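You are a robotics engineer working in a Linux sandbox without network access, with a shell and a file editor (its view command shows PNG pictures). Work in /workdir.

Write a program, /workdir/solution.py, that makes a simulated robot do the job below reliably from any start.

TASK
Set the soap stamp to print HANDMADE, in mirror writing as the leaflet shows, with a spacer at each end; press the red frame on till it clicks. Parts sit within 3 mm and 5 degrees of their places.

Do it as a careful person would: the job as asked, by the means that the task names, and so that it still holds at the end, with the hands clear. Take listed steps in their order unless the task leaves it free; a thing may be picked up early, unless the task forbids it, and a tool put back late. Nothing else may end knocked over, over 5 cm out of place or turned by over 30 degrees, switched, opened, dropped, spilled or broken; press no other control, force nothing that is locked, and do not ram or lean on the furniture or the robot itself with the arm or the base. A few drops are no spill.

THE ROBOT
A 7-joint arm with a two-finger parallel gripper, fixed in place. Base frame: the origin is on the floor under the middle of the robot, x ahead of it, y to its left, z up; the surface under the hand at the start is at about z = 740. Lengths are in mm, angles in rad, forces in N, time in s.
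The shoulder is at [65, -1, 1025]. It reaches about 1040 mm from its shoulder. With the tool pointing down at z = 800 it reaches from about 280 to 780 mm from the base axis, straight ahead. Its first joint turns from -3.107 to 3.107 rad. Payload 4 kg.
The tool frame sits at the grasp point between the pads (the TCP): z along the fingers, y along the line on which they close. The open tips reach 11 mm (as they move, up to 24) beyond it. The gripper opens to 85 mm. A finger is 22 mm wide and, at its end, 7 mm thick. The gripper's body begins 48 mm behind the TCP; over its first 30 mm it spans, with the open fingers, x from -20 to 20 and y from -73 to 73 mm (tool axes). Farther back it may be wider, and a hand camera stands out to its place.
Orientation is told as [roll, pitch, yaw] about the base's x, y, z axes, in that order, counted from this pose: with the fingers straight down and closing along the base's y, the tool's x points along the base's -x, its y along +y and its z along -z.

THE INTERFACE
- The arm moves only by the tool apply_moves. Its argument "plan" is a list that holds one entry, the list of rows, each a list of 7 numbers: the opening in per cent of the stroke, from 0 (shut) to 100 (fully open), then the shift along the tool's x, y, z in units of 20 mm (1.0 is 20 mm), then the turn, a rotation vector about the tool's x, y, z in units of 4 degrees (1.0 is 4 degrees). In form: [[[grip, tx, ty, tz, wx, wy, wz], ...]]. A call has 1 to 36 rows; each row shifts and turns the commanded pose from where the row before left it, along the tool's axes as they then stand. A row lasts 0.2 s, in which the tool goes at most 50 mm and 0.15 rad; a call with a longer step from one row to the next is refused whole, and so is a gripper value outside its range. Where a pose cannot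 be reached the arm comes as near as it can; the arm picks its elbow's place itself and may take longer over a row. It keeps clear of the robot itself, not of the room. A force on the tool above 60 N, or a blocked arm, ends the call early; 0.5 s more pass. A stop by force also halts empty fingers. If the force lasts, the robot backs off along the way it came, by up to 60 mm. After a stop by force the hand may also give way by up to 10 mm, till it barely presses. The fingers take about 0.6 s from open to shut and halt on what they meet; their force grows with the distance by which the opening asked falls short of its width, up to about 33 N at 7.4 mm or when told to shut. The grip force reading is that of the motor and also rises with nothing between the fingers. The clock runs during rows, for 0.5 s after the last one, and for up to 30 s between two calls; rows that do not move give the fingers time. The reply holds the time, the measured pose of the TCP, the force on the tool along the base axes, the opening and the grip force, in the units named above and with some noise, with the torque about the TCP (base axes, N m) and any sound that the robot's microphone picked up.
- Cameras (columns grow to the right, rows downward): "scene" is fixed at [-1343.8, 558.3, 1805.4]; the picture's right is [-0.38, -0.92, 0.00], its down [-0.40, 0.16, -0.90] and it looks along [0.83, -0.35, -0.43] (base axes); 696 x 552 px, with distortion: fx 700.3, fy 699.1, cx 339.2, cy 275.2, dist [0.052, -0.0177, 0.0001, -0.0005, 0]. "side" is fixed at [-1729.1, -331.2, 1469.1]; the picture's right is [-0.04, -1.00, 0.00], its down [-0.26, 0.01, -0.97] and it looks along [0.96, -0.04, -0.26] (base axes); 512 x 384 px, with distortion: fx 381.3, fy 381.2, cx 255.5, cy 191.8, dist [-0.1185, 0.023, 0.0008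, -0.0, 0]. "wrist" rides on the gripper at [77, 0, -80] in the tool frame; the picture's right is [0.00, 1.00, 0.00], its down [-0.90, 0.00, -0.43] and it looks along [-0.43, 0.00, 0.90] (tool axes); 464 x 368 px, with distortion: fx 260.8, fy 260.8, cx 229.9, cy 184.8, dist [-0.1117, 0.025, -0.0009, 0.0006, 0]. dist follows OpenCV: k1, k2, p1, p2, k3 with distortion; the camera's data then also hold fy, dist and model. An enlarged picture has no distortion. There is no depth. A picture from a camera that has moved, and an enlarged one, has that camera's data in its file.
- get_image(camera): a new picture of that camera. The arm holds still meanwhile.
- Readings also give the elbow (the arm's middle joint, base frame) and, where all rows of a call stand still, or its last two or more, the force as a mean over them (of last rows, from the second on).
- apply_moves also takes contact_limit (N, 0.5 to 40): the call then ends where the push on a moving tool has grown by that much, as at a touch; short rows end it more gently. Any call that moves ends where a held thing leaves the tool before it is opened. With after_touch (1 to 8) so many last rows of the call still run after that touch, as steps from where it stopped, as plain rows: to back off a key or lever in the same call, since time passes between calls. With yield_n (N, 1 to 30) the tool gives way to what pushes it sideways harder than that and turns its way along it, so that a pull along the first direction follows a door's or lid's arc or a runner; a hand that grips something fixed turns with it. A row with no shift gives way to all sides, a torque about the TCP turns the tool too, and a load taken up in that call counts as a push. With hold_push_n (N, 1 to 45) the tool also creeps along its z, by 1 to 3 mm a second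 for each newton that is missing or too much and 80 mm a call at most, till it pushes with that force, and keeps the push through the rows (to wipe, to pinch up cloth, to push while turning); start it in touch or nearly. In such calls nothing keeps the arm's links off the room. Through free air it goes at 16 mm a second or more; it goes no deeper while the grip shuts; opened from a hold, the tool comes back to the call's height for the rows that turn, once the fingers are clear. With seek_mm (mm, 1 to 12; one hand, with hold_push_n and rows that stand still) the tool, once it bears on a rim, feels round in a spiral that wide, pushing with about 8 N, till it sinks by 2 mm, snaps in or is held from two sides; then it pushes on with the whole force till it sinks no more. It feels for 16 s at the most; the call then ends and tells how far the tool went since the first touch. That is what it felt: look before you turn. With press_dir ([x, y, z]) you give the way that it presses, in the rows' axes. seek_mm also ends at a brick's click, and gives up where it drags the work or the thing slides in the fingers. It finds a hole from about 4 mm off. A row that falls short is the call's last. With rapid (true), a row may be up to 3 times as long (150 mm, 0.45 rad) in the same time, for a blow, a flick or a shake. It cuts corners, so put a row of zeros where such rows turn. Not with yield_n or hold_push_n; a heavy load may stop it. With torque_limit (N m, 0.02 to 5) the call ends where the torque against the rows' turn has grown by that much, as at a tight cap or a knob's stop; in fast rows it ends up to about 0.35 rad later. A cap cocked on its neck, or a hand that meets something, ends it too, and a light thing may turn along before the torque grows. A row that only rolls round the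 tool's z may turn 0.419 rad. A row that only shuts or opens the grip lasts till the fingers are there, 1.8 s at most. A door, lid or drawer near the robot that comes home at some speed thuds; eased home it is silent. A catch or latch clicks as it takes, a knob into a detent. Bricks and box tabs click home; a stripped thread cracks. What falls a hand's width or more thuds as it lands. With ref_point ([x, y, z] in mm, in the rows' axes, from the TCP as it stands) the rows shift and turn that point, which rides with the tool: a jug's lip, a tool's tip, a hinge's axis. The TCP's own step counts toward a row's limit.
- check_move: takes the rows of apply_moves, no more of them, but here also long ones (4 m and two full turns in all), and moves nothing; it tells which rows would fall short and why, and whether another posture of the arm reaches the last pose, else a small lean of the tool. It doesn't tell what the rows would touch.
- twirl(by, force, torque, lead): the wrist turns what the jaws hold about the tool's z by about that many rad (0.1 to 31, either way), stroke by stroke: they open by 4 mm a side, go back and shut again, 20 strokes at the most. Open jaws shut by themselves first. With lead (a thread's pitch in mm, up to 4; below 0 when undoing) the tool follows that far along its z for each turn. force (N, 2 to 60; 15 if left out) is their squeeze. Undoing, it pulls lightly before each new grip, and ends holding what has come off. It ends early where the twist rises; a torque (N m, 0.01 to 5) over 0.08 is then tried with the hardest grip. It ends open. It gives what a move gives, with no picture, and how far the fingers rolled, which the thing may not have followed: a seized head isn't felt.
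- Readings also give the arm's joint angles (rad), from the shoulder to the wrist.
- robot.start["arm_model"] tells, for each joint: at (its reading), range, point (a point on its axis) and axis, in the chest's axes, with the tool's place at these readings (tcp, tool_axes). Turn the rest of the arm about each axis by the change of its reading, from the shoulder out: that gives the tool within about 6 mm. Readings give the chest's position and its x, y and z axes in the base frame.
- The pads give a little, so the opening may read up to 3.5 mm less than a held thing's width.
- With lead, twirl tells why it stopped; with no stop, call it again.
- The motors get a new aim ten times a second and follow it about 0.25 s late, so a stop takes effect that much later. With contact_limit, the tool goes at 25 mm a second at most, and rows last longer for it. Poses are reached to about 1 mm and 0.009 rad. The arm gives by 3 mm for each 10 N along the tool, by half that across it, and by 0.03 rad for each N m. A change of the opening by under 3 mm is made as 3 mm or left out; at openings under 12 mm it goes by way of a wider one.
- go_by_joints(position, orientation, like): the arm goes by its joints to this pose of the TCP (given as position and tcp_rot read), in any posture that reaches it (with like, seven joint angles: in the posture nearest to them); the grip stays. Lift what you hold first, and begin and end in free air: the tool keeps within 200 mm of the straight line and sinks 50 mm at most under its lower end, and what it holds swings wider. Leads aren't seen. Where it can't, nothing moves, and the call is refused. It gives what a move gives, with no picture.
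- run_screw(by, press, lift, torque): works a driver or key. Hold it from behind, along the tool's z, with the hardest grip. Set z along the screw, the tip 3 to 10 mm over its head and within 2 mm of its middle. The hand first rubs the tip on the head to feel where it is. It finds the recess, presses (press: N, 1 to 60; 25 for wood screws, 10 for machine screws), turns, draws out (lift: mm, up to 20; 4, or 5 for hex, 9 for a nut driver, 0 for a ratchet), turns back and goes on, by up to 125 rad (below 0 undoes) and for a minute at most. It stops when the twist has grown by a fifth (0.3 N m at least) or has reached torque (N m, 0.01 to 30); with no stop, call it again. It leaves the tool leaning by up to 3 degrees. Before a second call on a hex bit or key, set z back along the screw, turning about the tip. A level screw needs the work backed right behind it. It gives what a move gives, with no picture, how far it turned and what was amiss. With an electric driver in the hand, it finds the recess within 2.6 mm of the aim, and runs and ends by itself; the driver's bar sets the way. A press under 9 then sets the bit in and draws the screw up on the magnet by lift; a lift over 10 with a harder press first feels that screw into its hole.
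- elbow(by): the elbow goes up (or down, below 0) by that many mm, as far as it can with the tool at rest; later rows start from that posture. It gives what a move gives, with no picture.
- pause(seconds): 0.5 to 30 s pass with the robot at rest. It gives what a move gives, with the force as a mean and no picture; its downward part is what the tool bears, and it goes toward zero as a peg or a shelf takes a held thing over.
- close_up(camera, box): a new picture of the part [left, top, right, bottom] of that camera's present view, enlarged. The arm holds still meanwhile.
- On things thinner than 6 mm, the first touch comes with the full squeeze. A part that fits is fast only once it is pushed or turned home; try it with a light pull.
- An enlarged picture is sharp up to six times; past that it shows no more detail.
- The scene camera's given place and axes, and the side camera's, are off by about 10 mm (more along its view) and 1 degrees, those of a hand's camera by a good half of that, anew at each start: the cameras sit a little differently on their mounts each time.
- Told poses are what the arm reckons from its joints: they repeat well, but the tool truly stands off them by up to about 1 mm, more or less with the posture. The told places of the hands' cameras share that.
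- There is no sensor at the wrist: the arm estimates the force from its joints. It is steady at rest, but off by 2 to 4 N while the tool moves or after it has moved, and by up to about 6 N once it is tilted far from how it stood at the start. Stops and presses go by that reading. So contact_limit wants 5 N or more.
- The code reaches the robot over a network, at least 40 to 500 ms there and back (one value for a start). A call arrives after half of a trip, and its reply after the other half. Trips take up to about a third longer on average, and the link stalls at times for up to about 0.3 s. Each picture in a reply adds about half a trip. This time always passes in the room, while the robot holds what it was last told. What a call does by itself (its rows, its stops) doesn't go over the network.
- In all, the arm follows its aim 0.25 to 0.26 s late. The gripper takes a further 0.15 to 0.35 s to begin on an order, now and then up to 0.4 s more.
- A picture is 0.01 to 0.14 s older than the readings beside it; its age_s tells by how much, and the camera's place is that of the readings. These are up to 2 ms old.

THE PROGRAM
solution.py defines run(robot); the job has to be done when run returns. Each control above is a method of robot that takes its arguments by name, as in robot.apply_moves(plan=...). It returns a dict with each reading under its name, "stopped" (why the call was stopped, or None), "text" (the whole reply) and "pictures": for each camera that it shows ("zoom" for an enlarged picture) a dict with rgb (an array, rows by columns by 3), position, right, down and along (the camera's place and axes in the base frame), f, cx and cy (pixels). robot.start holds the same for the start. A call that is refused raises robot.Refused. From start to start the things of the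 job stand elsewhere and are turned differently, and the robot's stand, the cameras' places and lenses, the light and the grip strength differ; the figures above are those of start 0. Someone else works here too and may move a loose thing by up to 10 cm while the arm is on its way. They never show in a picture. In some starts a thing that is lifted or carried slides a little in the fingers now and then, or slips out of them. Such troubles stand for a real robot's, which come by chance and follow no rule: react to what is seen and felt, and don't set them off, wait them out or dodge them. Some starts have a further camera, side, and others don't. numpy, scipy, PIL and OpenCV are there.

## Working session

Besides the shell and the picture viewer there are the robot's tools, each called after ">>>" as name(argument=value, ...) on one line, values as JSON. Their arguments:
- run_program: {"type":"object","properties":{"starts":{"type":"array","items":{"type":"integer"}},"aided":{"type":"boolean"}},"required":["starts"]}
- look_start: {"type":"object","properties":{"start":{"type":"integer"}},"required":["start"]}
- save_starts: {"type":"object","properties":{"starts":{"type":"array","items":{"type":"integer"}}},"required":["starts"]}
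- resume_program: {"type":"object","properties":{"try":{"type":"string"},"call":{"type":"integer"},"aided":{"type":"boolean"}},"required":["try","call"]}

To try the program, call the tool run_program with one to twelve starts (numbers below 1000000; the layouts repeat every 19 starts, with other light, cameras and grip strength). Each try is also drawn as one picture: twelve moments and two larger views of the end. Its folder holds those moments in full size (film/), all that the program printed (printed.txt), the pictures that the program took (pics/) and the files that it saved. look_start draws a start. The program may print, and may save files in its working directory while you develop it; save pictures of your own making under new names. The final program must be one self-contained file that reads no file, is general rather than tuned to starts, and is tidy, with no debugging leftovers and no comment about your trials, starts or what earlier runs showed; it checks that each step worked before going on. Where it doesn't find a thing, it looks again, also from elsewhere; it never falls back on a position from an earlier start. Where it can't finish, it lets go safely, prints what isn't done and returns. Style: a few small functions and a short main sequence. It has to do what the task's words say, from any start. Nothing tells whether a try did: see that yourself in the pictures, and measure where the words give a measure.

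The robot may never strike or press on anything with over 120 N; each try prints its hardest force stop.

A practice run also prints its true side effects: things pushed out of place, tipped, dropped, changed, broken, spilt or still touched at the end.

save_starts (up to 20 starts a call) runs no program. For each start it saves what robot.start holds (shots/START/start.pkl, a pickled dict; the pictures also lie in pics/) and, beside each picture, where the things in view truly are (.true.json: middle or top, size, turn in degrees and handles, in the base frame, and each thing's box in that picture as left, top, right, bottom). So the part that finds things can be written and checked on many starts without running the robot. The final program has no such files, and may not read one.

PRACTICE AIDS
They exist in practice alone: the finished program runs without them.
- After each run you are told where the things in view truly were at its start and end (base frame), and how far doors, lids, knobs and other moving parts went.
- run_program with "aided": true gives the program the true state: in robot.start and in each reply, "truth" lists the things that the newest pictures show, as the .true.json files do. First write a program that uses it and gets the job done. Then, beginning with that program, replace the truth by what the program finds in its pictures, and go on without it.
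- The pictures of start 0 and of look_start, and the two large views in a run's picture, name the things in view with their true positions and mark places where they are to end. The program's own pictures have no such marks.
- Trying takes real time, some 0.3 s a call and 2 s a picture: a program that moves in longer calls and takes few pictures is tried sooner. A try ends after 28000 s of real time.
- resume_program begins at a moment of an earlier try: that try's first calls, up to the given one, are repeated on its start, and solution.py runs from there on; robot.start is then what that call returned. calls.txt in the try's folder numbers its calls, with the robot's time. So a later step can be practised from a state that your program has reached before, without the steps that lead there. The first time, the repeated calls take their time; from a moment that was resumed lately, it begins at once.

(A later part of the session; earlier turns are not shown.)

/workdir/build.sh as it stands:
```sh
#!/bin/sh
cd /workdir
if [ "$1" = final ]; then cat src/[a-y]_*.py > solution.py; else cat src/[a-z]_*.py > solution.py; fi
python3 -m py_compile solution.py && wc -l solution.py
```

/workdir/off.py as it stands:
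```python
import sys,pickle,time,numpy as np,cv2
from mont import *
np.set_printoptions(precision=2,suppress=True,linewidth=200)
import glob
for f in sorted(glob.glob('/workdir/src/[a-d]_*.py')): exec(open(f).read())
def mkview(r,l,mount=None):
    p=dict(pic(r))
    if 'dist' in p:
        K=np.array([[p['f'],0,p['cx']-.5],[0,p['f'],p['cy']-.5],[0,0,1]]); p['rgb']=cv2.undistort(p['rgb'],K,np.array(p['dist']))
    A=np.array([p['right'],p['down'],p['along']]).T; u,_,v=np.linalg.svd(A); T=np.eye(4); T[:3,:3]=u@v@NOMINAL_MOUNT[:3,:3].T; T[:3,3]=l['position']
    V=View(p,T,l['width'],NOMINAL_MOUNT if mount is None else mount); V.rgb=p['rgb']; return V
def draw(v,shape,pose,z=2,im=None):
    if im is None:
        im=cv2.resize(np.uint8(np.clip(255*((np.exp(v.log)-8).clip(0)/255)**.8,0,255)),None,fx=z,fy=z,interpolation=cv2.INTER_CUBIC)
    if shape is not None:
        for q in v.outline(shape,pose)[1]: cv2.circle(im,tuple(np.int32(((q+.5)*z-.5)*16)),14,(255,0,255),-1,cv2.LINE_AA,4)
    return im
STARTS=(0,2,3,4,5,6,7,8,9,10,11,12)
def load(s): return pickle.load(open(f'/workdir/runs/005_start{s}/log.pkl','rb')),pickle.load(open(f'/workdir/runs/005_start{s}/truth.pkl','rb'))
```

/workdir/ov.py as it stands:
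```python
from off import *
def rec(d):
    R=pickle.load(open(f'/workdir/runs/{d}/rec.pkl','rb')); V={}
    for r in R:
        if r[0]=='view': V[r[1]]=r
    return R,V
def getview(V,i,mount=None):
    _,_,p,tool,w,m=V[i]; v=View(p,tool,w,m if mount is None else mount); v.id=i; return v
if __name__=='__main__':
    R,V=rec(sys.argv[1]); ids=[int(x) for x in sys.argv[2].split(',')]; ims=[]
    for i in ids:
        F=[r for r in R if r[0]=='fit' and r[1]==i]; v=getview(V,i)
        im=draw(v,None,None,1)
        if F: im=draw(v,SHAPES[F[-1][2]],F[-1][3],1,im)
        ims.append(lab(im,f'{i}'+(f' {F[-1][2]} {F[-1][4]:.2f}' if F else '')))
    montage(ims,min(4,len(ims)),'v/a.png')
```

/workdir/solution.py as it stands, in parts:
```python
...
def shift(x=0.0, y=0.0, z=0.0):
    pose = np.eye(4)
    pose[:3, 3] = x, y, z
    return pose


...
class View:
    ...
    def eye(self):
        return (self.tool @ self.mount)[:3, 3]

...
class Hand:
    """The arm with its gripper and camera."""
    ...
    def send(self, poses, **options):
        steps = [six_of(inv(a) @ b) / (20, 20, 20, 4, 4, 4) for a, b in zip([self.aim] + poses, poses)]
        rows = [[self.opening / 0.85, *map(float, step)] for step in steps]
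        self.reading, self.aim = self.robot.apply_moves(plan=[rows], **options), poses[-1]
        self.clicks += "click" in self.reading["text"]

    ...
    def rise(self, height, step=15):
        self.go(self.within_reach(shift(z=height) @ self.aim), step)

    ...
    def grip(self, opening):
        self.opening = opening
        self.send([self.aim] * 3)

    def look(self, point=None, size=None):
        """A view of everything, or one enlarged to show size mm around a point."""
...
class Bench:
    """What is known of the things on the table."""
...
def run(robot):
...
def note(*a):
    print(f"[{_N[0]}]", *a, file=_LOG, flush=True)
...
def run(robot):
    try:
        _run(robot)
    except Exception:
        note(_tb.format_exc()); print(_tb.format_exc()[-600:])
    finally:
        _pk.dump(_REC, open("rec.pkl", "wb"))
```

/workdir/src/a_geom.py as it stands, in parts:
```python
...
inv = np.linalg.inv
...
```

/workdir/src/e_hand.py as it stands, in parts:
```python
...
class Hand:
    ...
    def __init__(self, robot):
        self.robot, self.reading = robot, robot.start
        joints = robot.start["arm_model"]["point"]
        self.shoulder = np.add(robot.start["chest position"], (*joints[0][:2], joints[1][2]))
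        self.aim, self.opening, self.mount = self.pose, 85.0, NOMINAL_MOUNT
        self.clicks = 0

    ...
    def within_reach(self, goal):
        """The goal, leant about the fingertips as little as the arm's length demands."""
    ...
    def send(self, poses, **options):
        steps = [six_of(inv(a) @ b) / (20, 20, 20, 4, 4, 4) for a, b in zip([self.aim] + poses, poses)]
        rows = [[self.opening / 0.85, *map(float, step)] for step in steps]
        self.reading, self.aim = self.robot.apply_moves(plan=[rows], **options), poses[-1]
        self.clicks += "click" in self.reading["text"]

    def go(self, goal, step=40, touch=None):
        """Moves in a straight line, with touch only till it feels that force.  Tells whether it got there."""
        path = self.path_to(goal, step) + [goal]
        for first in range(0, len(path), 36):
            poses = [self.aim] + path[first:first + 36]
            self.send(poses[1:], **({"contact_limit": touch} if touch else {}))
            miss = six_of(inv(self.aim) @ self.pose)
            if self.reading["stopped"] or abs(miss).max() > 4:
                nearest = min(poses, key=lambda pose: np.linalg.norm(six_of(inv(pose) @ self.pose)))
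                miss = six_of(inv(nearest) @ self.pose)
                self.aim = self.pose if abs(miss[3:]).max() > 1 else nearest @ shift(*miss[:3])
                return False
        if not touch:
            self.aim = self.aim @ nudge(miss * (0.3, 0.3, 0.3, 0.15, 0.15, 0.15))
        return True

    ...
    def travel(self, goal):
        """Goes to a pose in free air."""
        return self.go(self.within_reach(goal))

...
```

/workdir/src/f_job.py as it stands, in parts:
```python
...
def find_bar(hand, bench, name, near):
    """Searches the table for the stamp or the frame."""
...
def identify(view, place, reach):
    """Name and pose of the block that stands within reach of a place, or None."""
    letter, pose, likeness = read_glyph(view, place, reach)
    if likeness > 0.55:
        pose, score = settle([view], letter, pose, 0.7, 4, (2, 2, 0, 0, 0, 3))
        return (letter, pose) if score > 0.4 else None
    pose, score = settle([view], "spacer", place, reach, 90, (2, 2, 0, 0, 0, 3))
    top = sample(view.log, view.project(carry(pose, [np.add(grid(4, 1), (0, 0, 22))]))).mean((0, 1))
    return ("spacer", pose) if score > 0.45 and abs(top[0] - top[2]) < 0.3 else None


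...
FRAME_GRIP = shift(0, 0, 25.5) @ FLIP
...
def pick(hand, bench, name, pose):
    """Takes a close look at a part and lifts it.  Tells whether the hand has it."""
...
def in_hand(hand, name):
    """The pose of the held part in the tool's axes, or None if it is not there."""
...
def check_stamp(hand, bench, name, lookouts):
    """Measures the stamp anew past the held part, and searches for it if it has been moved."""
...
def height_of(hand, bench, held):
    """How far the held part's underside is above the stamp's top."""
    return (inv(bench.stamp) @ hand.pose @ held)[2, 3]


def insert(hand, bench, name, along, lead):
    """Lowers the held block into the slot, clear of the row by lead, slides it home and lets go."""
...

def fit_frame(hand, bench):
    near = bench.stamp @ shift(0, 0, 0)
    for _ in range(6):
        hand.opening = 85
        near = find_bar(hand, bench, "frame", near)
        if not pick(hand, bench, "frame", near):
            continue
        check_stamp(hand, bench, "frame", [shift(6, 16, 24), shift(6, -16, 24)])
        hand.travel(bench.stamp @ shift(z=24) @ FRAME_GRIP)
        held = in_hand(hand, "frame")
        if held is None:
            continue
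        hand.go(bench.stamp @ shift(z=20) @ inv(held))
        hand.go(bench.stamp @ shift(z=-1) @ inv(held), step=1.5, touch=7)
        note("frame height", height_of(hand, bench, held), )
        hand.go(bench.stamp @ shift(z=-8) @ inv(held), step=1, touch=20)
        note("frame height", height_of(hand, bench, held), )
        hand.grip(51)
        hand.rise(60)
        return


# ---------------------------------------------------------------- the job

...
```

```bash
cd /workdir; cat > sm.sh <<'E'
#!/bin/sh
# short summary of a run folder
for d in "$@"; do echo "== $d"; grep -a "MOUNT\|HELD\|SEAT\|EXTRA\|pick.*False\|insert.*False\|frame height\|Traceback\|Error\|NOTE" runs/$d/dbg.txt | sed "s/miss \[[^]]*\]//; s/ q3,7.*EXTRA/ EXTRA/; s/  */ /g" | cut -c1-${W:-200}; done
E
chmod +x sm.sh; ./sm.sh 007_start0 007_start2 007_start3 007_start4 | grep -v "HELD\|SEAT"; ./sm.sh 007_start0 007_start3 | grep "HELD\|SEAT"
```

```text
== 007_start0
[25] MOUNT [-3.21 -3.65 12.39 -0.66 0.55 -0.13] [ 388.67 411.65 763.32 -0. -0. -126.36]
== 007_start2
[21] MOUNT [-0.82 -5.28 -3. -0.11 0.11 0.13] [ 486.4 401.99 763.57 -0. -0. -131.67]
[144] move 4 [723.8 188.9 822.2] F [1.8, 0.1, -0.6] w 0.0 t 250.4 EXTRA stopped in row 4: the held thing left the tool; the commanded pose is now the measured one ['stopped in row 4: the held thing le
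[144] < pick D = False
[261] frame height 0.6503738523522351
[262] frame height 0.5503738523522124
== 007_start3
[21] MOUNT [ 2.88 -3.68 -8.24 0.17 0.21 0.02] [515.19 425.37 763.65 0. 0. -60.36]
[78] move 4 [641.1 207.6 822.5] F [0.4, -2.2, 1.3] w 0.0 t 115.8 EXTRA stopped in row 4: the held thing left the tool; the commanded pose is now the measured one ['stopped in row 4: the held thing lef
[78] < pick D = False
[251] move 9 [530.2 430.5 812.9] F [-0.5, -0.1, 1.3] w 0.0 t 381.4 EXTRA stopped in row 9: the held thing left the tool; the commanded pose is now the measured one ['stopped in row 9: the held thing l
[266] move 8 10 [471. 461. 798.6] F [-0.9, -3.3, 2.7] w 51.1 t 398.7 EXTRA stopped in row 5: the force on the tool changed by as much as was asked; the commanded pose now lies on the row's line, as fa
[267] < pick frame = False
[272] < pick frame = False
[280] move 8 10 [471.3 460.9 798.5] F [-1.6, -0.2, 4.3] w 51.1 t 415.1 EXTRA stopped in row 4: the force on the tool changed by as much as was asked; the commanded pose now lies on the row's line, as 
[281] < pick frame = False
[288] < pick frame = False
[295] < pick frame = False
== 007_start4
[38] MOUNT [ 0.77 -4.83 7.99 0.26 0.26 -0.05] [ 441.45 374.11 761.77 -0. -0. -124.99]
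[255] < pick frame = False
[273] frame height 0.47583820911393104
[274] frame height 0.07482412126011084
[55] HELD spacer [ 0.27 -0.47 -1.54 0.08 0.76 -0.21] 0.65
[62] SEAT spacer [ 1.04 -0.16 0. 0. 0. -2.21] 0.7394583593769996
[73] HELD E [ 0.26 -0.46 0.68 0.16 -0.16 0.07] 0.87
[80] SEAT E [ 0.96 0.08 0. 0. 0. -0. ] 0.9253161937487623
[91] HELD D [-0.25 -0.5 1.08 -0. 0.47 -0.07] 0.57
[98] SEAT D [-0.04 -0.34 0. 0. 0. -0.12] 0.37413969080144255
[109] HELD A [-0.43 -0.47 1.51 0.13 -0.03 -0.02] 0.89
[116] SEAT A [ 0.54 -0.16 0. 0. 0. 0.07] 0.9152847636802527
[127] HELD M [ 0.17 -0.51 1.63 -0.02 0.25 -0.17] 0.83
[134] SEAT M [ 1.59 0. 0. 0. 0. -0.06] 0.8778987437720334
[145] HELD D [ 0.55 -0.51 0.06 -0.07 0.14 0.22] 0.84
[152] SEAT D [ 0.66 0.23 0. 0. 0. -0.11] 0.9045647358244375
[163] HELD N [ 0.19 -0.48 0.85 0.1 0.15 0.12] 0.86
[170] SEAT N [ 0.18 0.13 0. 0. 0. -0.05] 0.8854602482653873
[193] HELD A [-1.04 -0.38 0.88 0.42 0.01 0.01] 0.86
[200] SEAT A [ 0.66 0.31 0. 0. 0. -0.04] 0.8903321742308316
[211] HELD H [-0.02 -0.39 0.15 0.36 0.16 0.28] 0.84
[218] SEAT H [ 0.84 -0.17 0. 0. 0. -0.25] 0.8673720406482622
[46] HELD spacer [ 0.83 -0.3 -0.78 -0.89 -0.52 -0.29] 0.83
[53] SEAT spacer [ 0.28 -0.12 0. 0. 0. 0.21] 0.847406892301964
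[64] HELD E [-0.38 -0.1 0.91 -0. -0.09 0.02] 0.79
[71] SEAT E [ 0.29 0.2 0. 0. 0. -0.13] 0.9423609699736375
[99] HELD D [ 0.29 -0.11 -0.68 0.04 0.42 -0.35] 0.83
[106] SEAT D [ 0.68 0.36 0. 0. 0. -0.76] 0.9184138935256336
[117] HELD A [-0.42 -0.06 0.45 0.33 -0.01 -0.11] 0.87
[124] SEAT A [ 0.06 -0.57 0. 0. 0. -0.19] 0.8879699035008227
[135] HELD M [ 0.82 -0.12 -2.1 0.01 -0.14 -0.25] 0.85
[142] SEAT M [-0.71 -0.16 0. 0. 0. -0.07] 0.8833267308010149
[153] HELD D [-0.54 -0.12 1.09 -0.05 -0.11 -0.32] 0.84
[160] SEAT D [-0.99 -0.08 0. 0. 0. 0.32] 0.9258601769786273
[171] HELD N [ 0.67 -0.13 0.31 -0.03 -0.3 -0.08] 0.85
[178] SEAT N [-0.19 0.46 0. 0. 0. -0.05] 0.8903954193923667
[189] HELD A [ 0.43 -0.15 0.44 -0.06 -0.22 0.05] 0.85
[196] SEAT A [-0.31 -0.26 0. 0. 0. 0.21] 0.8721059261370357
[207] HELD H [-0.1 -0.14 0. -0.05 -0.33 -0.01] 0.82
[214] SEAT H [-0.51 0.15 0. 0. 0. 0.25] 0.8753027504724473
[225] HELD spacer [-0.2 -0.08 -4.85 -0.07 -2.07 0.01] 0.75
[232] SEAT spacer [-1.38 0.26 0. 0. 0. -0.08] 0.75328936892053
```

```bash
cd /workdir && tail -22 runs/007_start2/dbg.txt | cut -c1-420; grep -a "frame" runs/007_start4/dbg.txt | cut -c1-200 | head -30; grep -a "identify\|read_glyph" runs/007_start0/dbg.txt | cut -c1-170 | head -8; tail -3 runs/007_start2/calls.txt | cut -c1-300
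```

```text
[250] < settle (v248 v250) frame [318.59 545.22 743.07   0.     0.   -50.27] = ([318.15 545.7  743.54   0.     0.   -50.24] 0.96)
[251]   move 8 10 [318.1 545.6 768.2] miss [-0.05 -0.1   0.84  0.    0.    0.01] F [2.7, -0.6, 0.3] w 51.1 t 439.9 q3,7 0.232 1.293
[252]   move 3  [318.2 545.6 768.6] miss [-0.11 -0.03  0.44  0.    0.    0.01] F [2.5, -0.9, 0.1] w 39.9 t 442.4 q3,7 0.232 1.293
[253]   move 4  [318.2 545.8 811.1] miss [ 0.04  0.1  -0.03  0.    0.    0.01] F [1.3, -1.3, -0.2] w 39.9 t 444.1 q3,7 0.232 1.278
[253] < pick   frame = True
[254]   move 12  [494.1 386.5 812.8] miss [-0.45  0.51  0.27 -0.    0.11  0.07] F [2.7, -1.0, -0.9] w 39.9 t 447.5 q3,7 0.565 0.468
[256]   move 2  [469.9 408.7 813. ] miss [ 0.05 -0.32  0.07  0.    0.11 -0.05] F [1.5, 0.3, -0.3] w 39.9 t 449.6 q3,7 0.562 0.414
[257] < settle (v255 v257) stamp [ 486.05  402.29  763.57   -0.     -0.   -131.65] = ([ 486.    402.46  763.57   -0.     -0.   -131.65] 0.90)
[257] < check_stamp   frame = None
[258]   move 2  [486.2 402.6 812.8] miss [ 0.24  0.06  0.27  0.    0.11 -0.04] F [1.9, 1.4, 0.4] w 39.9 t 451.5 q3,7 0.579 0.442
[259] < in_hand  frame = [   0.24   -0.42   25.78    0.45 -179.94   -0.09]
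[259] HELD frame [-0.24 -0.42 -0.28 -0.06  0.06 -0.29] 0.92
[260]   move 2  [486.1 402.1 808.7] miss [ 0.01 -0.08  0.65  0.06  0.18  0.25] F [2.4, -0.5, 0.9] w 39.9 t 453.6 q3,7 0.576 0.445
[261]   move 15 7 [486.4 402.5 790. ] miss [ 0.5  -0.12 -1.65  0.06  0.18  0.25] F [1.3, -0.2, 3.5] w 39.9 t 457.6 q3,7 0.56 0.45
[261] < height_of   [   0.24   -0.42   25.78    0.45 -179.94   -0.09] = 0.65
[261] frame height 0.6503738523522351
[262]   move 8 20 [486.6 402.5 789.9] miss [ 0.63  0.04 -8.55  0.06  0.18  0.25] F [-1.0, -1.7, 13.9] w 39.9 t 460.1 q3,7 0.559 0.45
[262] < height_of   [   0.24   -0.42   25.78    0.45 -179.94   -0.09] = 0.55
[262] frame height 0.5503738523522124
[263]   move 3  [486.9 403.  789.7] miss [ 0.57 -0.11  0.2   0.06  0.18  0.25] F [-0.5, -0.9, -0.5] w 50.8 t 462.4 q3,7 0.557 0.449
[264]   move 5  [486.  402.2 841.7] miss [-0.61 -0.26  8.2   0.06  0.18  0.25] F [1.7, 0.3, 0.6] w 50.8 t 464.3 q3,7 0.572 0.415
[265]   move 5  [486.7 402.2 901.8] miss [ 0.46  0.53 -0.1   0.06  0.18  0.25] F [0.4, 0.7, -0.9] w 50.8 t 466.2 q3,7 0.609 0.389
[244] > find_bar   frame [ 441.56  373.84  761.77   -0.     -0.   -124.9 ]
[251] < settle (v251) frame [267.91 503.86 741.27   0.     0.   144.  ] = ([267.65 504.36 741.27   0.     0.   144.95] 0.98)
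[251] < find_bar   frame = [267.65 504.36 741.27   0.     0.   -35.05]
[251] > pick   frame [267.65 504.36 741.27   0.     0.   -35.05]
[253] < settle (v253) frame [267.65 504.36 741.27   0.     0.   -35.05] = ([267.55 504.23 741.27   0.     0.   -35.1 ] 0.98)
[255] < settle (v253 v255) frame [267.55 504.23 741.27   0.     0.   -35.1 ] = ([261.51 509.09 741.57   0.     0.   -43.05] 0.38)
[255] < pick   frame = False
[255] > find_bar   frame [267.65 504.36 741.27   0.     0.   -35.05]
[258] < settle (v258) frame [241.23 489.3  741.27   0.     0.   136.  ] = ([242.39 488.33 741.27   0.     0.   136.98] 0.96)
[258] < find_bar   frame = [242.39 488.33 741.27   0.     0.   -43.02]
[258] > pick   frame [242.39 488.33 741.27   0.     0.   -43.02]
[260] < settle (v260) frame [242.39 488.33 741.27   0.     0.   -43.02] = ([242.08 488.14 741.27   0.     0.   -43.04] 0.97)
[262] < settle (v260 v262) frame [242.08 488.14 741.27   0.     0.   -43.04] = ([242.12 488.16 741.6    0.     0.   -43.02] 0.95)
[265] < pick   frame = True
[269] < check_stamp   frame = None
[271] < in_hand  frame = [  -0.3    -0.14   26.55    0.06 -179.53   -0.05]
[271] HELD frame [ 0.3  -0.14 -1.05 -0.03  0.47 -0.04] 0.90
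[273] frame height 0.47583820911393104
[274] frame height 0.07482412126011084
[28] < read_glyph v28 [494.42 279.09 742.82   0.     0.     0.  ] 9 = (M [499.42 275.34 742.82   0.     0.   -35.  ] 0.90)
[28] < identify v28 [494.42 279.09 742.82   0.     0.     0.  ] 9 = (M [499.4  275.33 742.82   0.     0.   -33.89])
[31] < read_glyph v31 [204.46 448.   742.82   0.     0.     0.  ] 9 = (D [204.91 447.7  742.82   0.     0.   131.  ] 0.58)
[31] < identify v31 [204.46 448.   742.82   0.     0.     0.  ] 9 = (D [204.71 447.46 742.82   0.     0.   130.91])
[34] < read_glyph v34 [539.48 187.96 742.82   0.     0.     0.  ] 9 = (D [538.98 183.76 742.82   0.     0.   -35.  ] 0.88)
[34] < identify v34 [539.48 187.96 742.82   0.     0.     0.  ] 9 = (D [538.91 183.64 742.82   0.     0.   -34.22])
[35] < read_glyph v35 [569.48 231.96 742.82   0.     0.     0.  ] 9 = (E [568.98 228.46 742.82   0.     0.   -35.  ] 0.89)
[35] < identify v35 [569.48 231.96 742.82   0.     0.     0.  ] 9 = (E [568.97 228.44 742.82   0.     0.   -34.04])
263 462.4 s apply_moves
264 464.3 s apply_moves
265 466.2 s apply_moves
```

View /workdir/runs/007_start3/film.png

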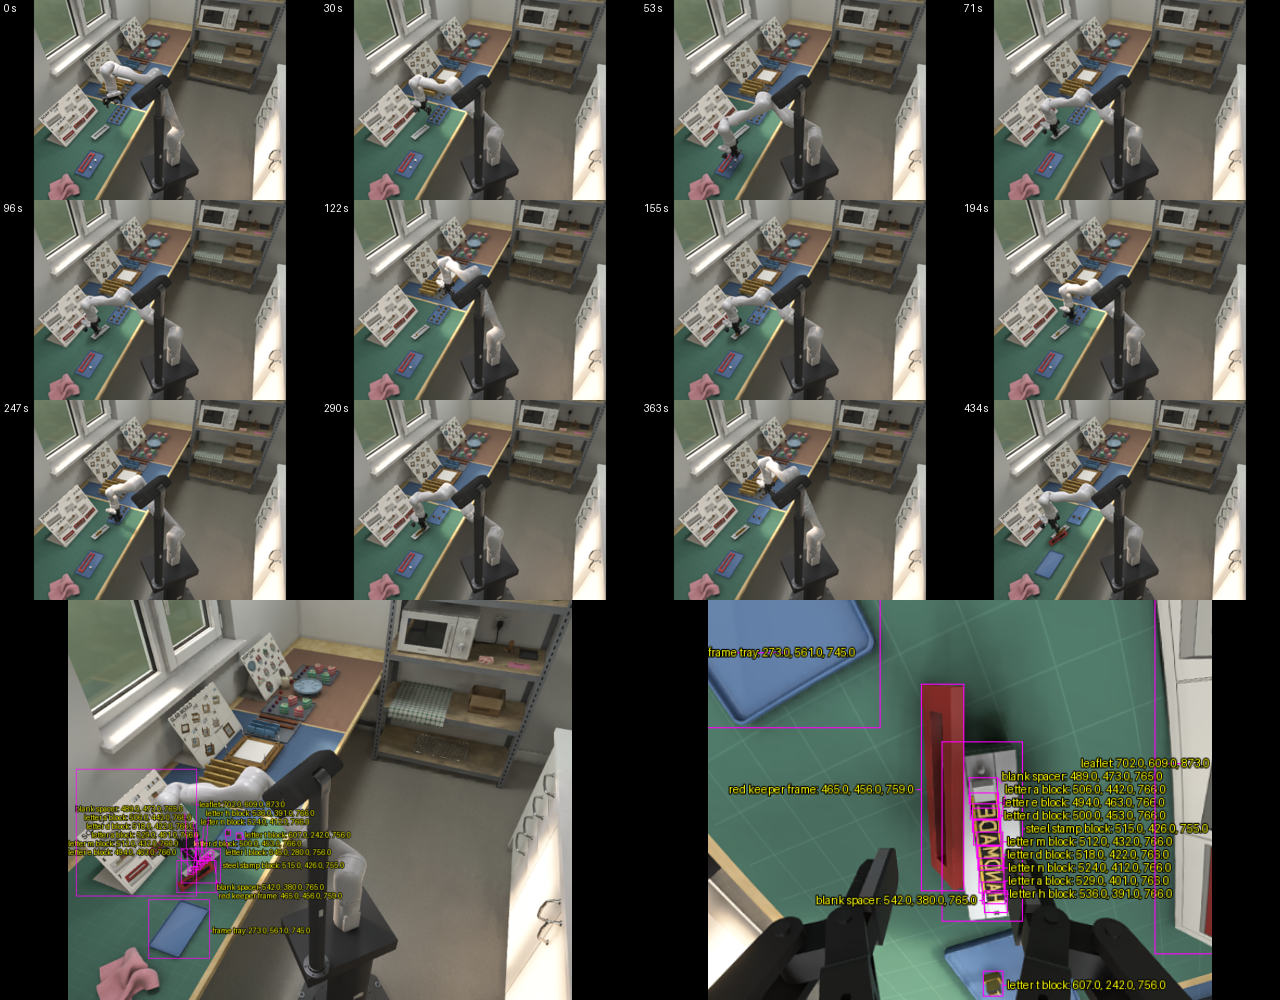

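```bash
cd /workdir && python3 - <<'E'
from ov import *
R,V=rec('007_start2')
print([r for r in R if r[0]=='move' and r[1]==262][0][6]['text'])
E
cat > res.py <<'E'
"""res.py RUN CALL body.py : builds solution.py that goes on from that call with the state restored"""
from ov import *
import subprocess,re
d,n,body=sys.argv[1],int(sys.argv[2]),open(sys.argv[3]).read()
R,V=rec(d); s=int(d.split('start')[1])
S=pickle.load(open(f'shots/{s%19}/start.pkl','rb'))
nxt=[r for r in R if r[0]=='move' and r[1]>n]; last=[r for r in R if r[0]=='move' and r[1]<=n][-1]
aim=nxt[0][2] if nxt else last[3][-1]
fits=[r for r in R if r[0]=='fit' and r[2]=='stamp' and r[1]<=n and r[4]>.6]
mount=[r for r in R if r[0]=='view' and r[1]<=n][-1][5]
stamp=fits[-1][3]
if len(sys.argv)>4: opening=float(sys.argv[4])
else: opening=0
subprocess.run('./build.sh')
open('solution.py','a').write(f'''

def _restore(robot):
    st=robot.start
    st.setdefault("arm_model",{S['arm_model']!r}); st["chest position"]=[0,0,1025.]
    st["pictures"]={{"wrist":dict(rgb=np.zeros((368,464,3)),f=260.8,cx=229.9,cy=184.8)}}
    hand,bench=Hand(robot),Bench()
    hand.aim=np.array({aim.tolist()}); hand.mount=np.array({mount.tolist()}); hand.opening={opening}
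    bench.stamp=np.array({stamp.tolist()}); _N[0]={n}
    return hand,bench
def _run(robot):
    hand,bench=_restore(robot)
'''+''.join('    '+l+'\n' for l in body.split('\n')))
E
cat > x.py <<'E'
def show(t): note('NOTE',t,hand.reading['text'].replace('\n',' | ')[:900])
z=np.eye(4)
hand.send([shift(z=-1.5*k)@hand.aim for k in range(1,5)]); show('6')
for i in range(4):
    hand.send([shift(z=-1*k)@hand.aim for k in range(1,4)]+[shift(z=-3)@hand.aim]*3); show(9+3*i)
    if hand.reading['stopped'] or hand.clicks: break
hand.reading=robot.pause(seconds=1); show('pause')
hand.aim=hand.pose
hand.grip(51); hand.rise(60); hand.look(bench.stamp[:3,3],180)
E
python3 res.py 007_start2 261 x.py
```

```text
time: 460.1
position: [486.6, 402.5, 789.9]
tcp_rot: [0.0, 0.002, -2.297]
wrist_force: [-1.0, -1.7, 13.9]
wrist_torque: [-0.11, 0.24, 0.07]
width: 39.9
gripper_force: 33.9
joint angles: [1.035, 0.956, 0.559, 1.306, -0.532, 1.025, 0.45]
elbow: [241.8, 294.0, 1265.1]
joints allow a turn about the tool's z of: [3.84, -3.491]
chest position: [-0.3, -0.2, 1024.8]
chest axes: [[1.0, 0.0, 0.0003], [0.0, 1.0, 0.0002], [-0.0003, -0.0002, 1.0]]
731 solution.py
```

>>> resume_program(try="007_start2", call=261, aided=true)

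```text
start 2: the program ran to its end; ended at 475 s after 9 calls; force stops 0; side effects: none; picture: runs/008_start2/film.png
truly, at the start (base frame, mm): steel stamp block middle [486.0, 402.0, 755.0], turned 48.0 degrees; letter e block middle [660.0, 253.0, 756.0], turned -45.0 degrees; letter d block middle [622.0, 215.0, 756.0], turned -45.0 degrees; letter a block middle [682.0, 156.0, 756.0], turned -45.0 degrees; letter m block middle [601.0, 313.0, 756.0], turned -45.0 degrees; letter d block middle [720.0, 194.0, 756.0], turned -45.0 degrees; letter n block middle [563.0, 274.0, 756.0], turned -45.0 degrees; letter a block middle [690.0, 223.0, 756.0], turned -45.0 degrees; letter h block middle [652.0, 185.0, 756.0], turned -45.0 degrees; blank spacer middle [257.0, 534.0, 755.0], turned -50.0 degrees; blank spacer middle [295.0, 487.0, 755.0], turned -50.0 degrees; red keeper frame middle [318.0, 546.0, 749.0], turned -50.0 degrees; frame tray middle [299.0, 530.0, 745.0], turned -50.0 degrees; letter t block middle [593.0, 245.0, 756.0], turned -45.0 degrees; letter l block middle [631.0, 283.0, 756.0], turned -45.0 degrees; type tray middle [641.0, 234.0, 745.0], turned -45.0 degrees
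truly, at the end (base frame, mm): steel stamp block middle [486.0, 403.0, 755.0], turned 48.0 degrees; letter e block middle [515.0, 435.0, 766.0], turned -132.0 degrees; letter d block middle [507.0, 425.0, 766.0], turned -132.0 degrees; letter a block middle [467.0, 382.0, 766.0], turned -132.0 degrees; letter m block middle [491.0, 408.0, 766.0], turned -132.0 degrees; letter d block middle [483.0, 399.0, 766.0], turned -132.0 degrees; letter n block middle [475.0, 390.0, 766.0], turned -132.0 degrees; letter a block middle [499.0, 417.0, 766.0], turned -132.0 degrees; letter h block middle [460.0, 373.0, 766.0], turned -132.0 degrees; blank spacer middle [451.0, 362.0, 765.0], turned -132.0 degrees; blank spacer middle [523.0, 443.0, 765.0], turned -132.0 degrees; red keeper frame middle [486.0, 403.0, 769.0], turned -132.0 degrees; letter l block middle [631.0, 283.0, 756.0], turned -45.0 degrees; letter t block middle [593.0, 245.0, 756.0], turned -45.0 degrees; frame tray middle [299.0, 530.0, 745.0], turned -50.0 degrees; type tray middle [641.0, 234.0, 745.0], turned -45.0 degrees
```

```bash
cd /workdir; grep -a NOTE runs/008_start2/dbg.txt | sed 's/| joint angles.*chest axes[^|]*//' | cut -c1-600; python3 ov.py 008_start2 $(python3 -c "
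from ov import *
print(max(rec('008_start2')[1]))")
```

```text
[262] NOTE 6 time: 459.3 | position: [486.7, 402.5, 789.9] | tcp_rot: [0.0, 0.002, -2.297] | wrist_force: [-0.5, -1.2, 12.2] | wrist_torque: [-0.1, 0.22, 0.07] | width: 39.9 | gripper_force: 33.9 
[263] NOTE 9 time: 461.4 | position: [486.8, 402.5, 789.8] | tcp_rot: [0.0, 0.004, -2.297] | wrist_force: [-2.0, -2.5, 17.2] | mean force: [-1.99, -2.55, 17.12] | wrist_torque: [-0.15, 0.28, 0.06] | width: 39.9 | gripper_force: 33.9 
[264] NOTE 12 time: 463.5 | position: [486.8, 402.5, 789.7] | tcp_rot: [-0.002, 0.004, -2.297] | wrist_force: [-3.3, -3.8, 21.9] | mean force: [-3.38, -3.81, 21.95] | wrist_torque: [-0.15, 0.27, 0.09] | width: 39.9 | gripper_force: 33.7 
[265] NOTE 15 time: 465.6 | position: [486.5, 402.4, 788.6] | tcp_rot: [0.0, 0.005, -2.297] | wrist_force: [-4.9, -5.9, 25.6] | mean force: [-4.99, -5.95, 25.58] | wrist_torque: [-0.06, 0.34, 0.12] | width: 39.9 | gripper_force: 34.0 | heard: snap
[266] NOTE 18 time: 467.7 | position: [486.5, 402.5, 788.6] | tcp_rot: [0.0, 0.005, -2.297] | wrist_force: [-6.4, -7.2, 30.4] | mean force: [-6.43, -7.18, 30.44] | wrist_torque: [-0.1, 0.36, 0.12] | width: 39.9 | gripper_force: 33.9 
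[266] NOTE pause time: 469.6 | position: [486.6, 402.5, 788.5] | tcp_rot: [0.0, 0.005, -2.297] | wrist_force: [-6.4, -7.2, 30.3] | mean force: [-6.41, -7.2, 30.35] | wrist_torque: [-0.09, 0.32, 0.12] | width: 39.9 | gripper_force: 33.7 
```

View /workdir/v/a.png

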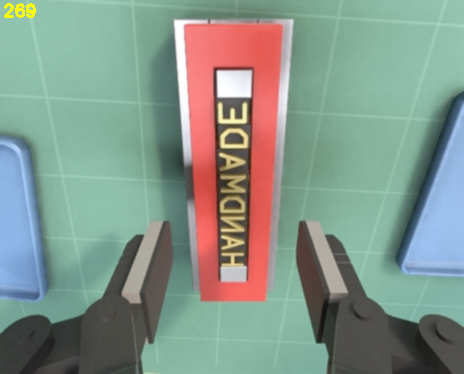

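```bash
cd /workdir/src && python3 - <<'E'
def sub(f,a,b,n=1):
    s=open(f).read(); assert a in s,(f,a); open(f,'w').write(s.replace(a,b))
sub('e_hand.py','self.clicks = 0','self.snapped = False')
sub('e_hand.py','''        self.clicks += "click" in self.reading["text"]
''','''        heard = self.reading["text"].partition("heard:")[2]
        self.snapped |= "snap" in heard or "click" in heard
''')
sub('e_hand.py','if self.reading["stopped"] or abs(miss).max() > 4:','if self.reading["stopped"] or (not touch and abs(miss).max() > 4):')
sub('e_hand.py','''        return self.go(self.within_reach(goal))''','''        return self.go(self.within_reach(goal), step=40 if self.opening else 25)''')
sub('f_job.py','likeness > 0.55:','likeness > 0.7:')
sub('f_job.py','return (letter, pose) if score > 0.4 else None','return (letter, pose) if score > 0.6 else None')
s=open('f_job.py').read()
i=s.index('def fit_frame'); j=s.index('# ---------------------------------------------------------------- the job')
s=s[:i]+'''def press(hand):
    """Pushes straight down, harder by stages, till the frame snaps home.  Tells whether it did."""
    start, hand.snapped = hand.aim, False
    for _ in range(14):
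        hand.send([shift(z=-depth) @ hand.aim for depth in (1.5, 3)])
        if hand.reading["stopped"]:
            hand.aim = hand.pose
        if hand.snapped or hand.reading["stopped"] or hand.reading["wrist_force"][2] > 42:
            break
    hand.go(start, step=4, touch=40)
    return hand.snapped


def fit_frame(hand, bench):
    near = bench.stamp @ shift(0, 0, 0)
    for _ in range(3):
        hand.opening = 85
        near = find_bar(hand, bench, "frame", near)
        if not pick(hand, bench, "frame", near):
            continue
        check_stamp(hand, bench, "frame", [shift(6, 16, 24), shift(6, -16, 24)])
        hand.travel(bench.stamp @ shift(z=24) @ FRAME_GRIP)
        held = in_hand(hand, "frame")
        if held is None:
            continue
        hand.go(bench.stamp @ shift(z=20) @ inv(held))
        hand.go(bench.stamp @ shift(z=0) @ inv(held), step=1.5, touch=7)
        note("NOTE frame height", height_of(hand, bench, held))
        note("NOTE press", press(hand), height_of(hand, bench, held))
        hand.grip(51)
        hand.rise(60)
        return


'''+s[j:]
open('f_job.py','w').write(s)
E
../build.sh
```

```text
744 solution.py
```

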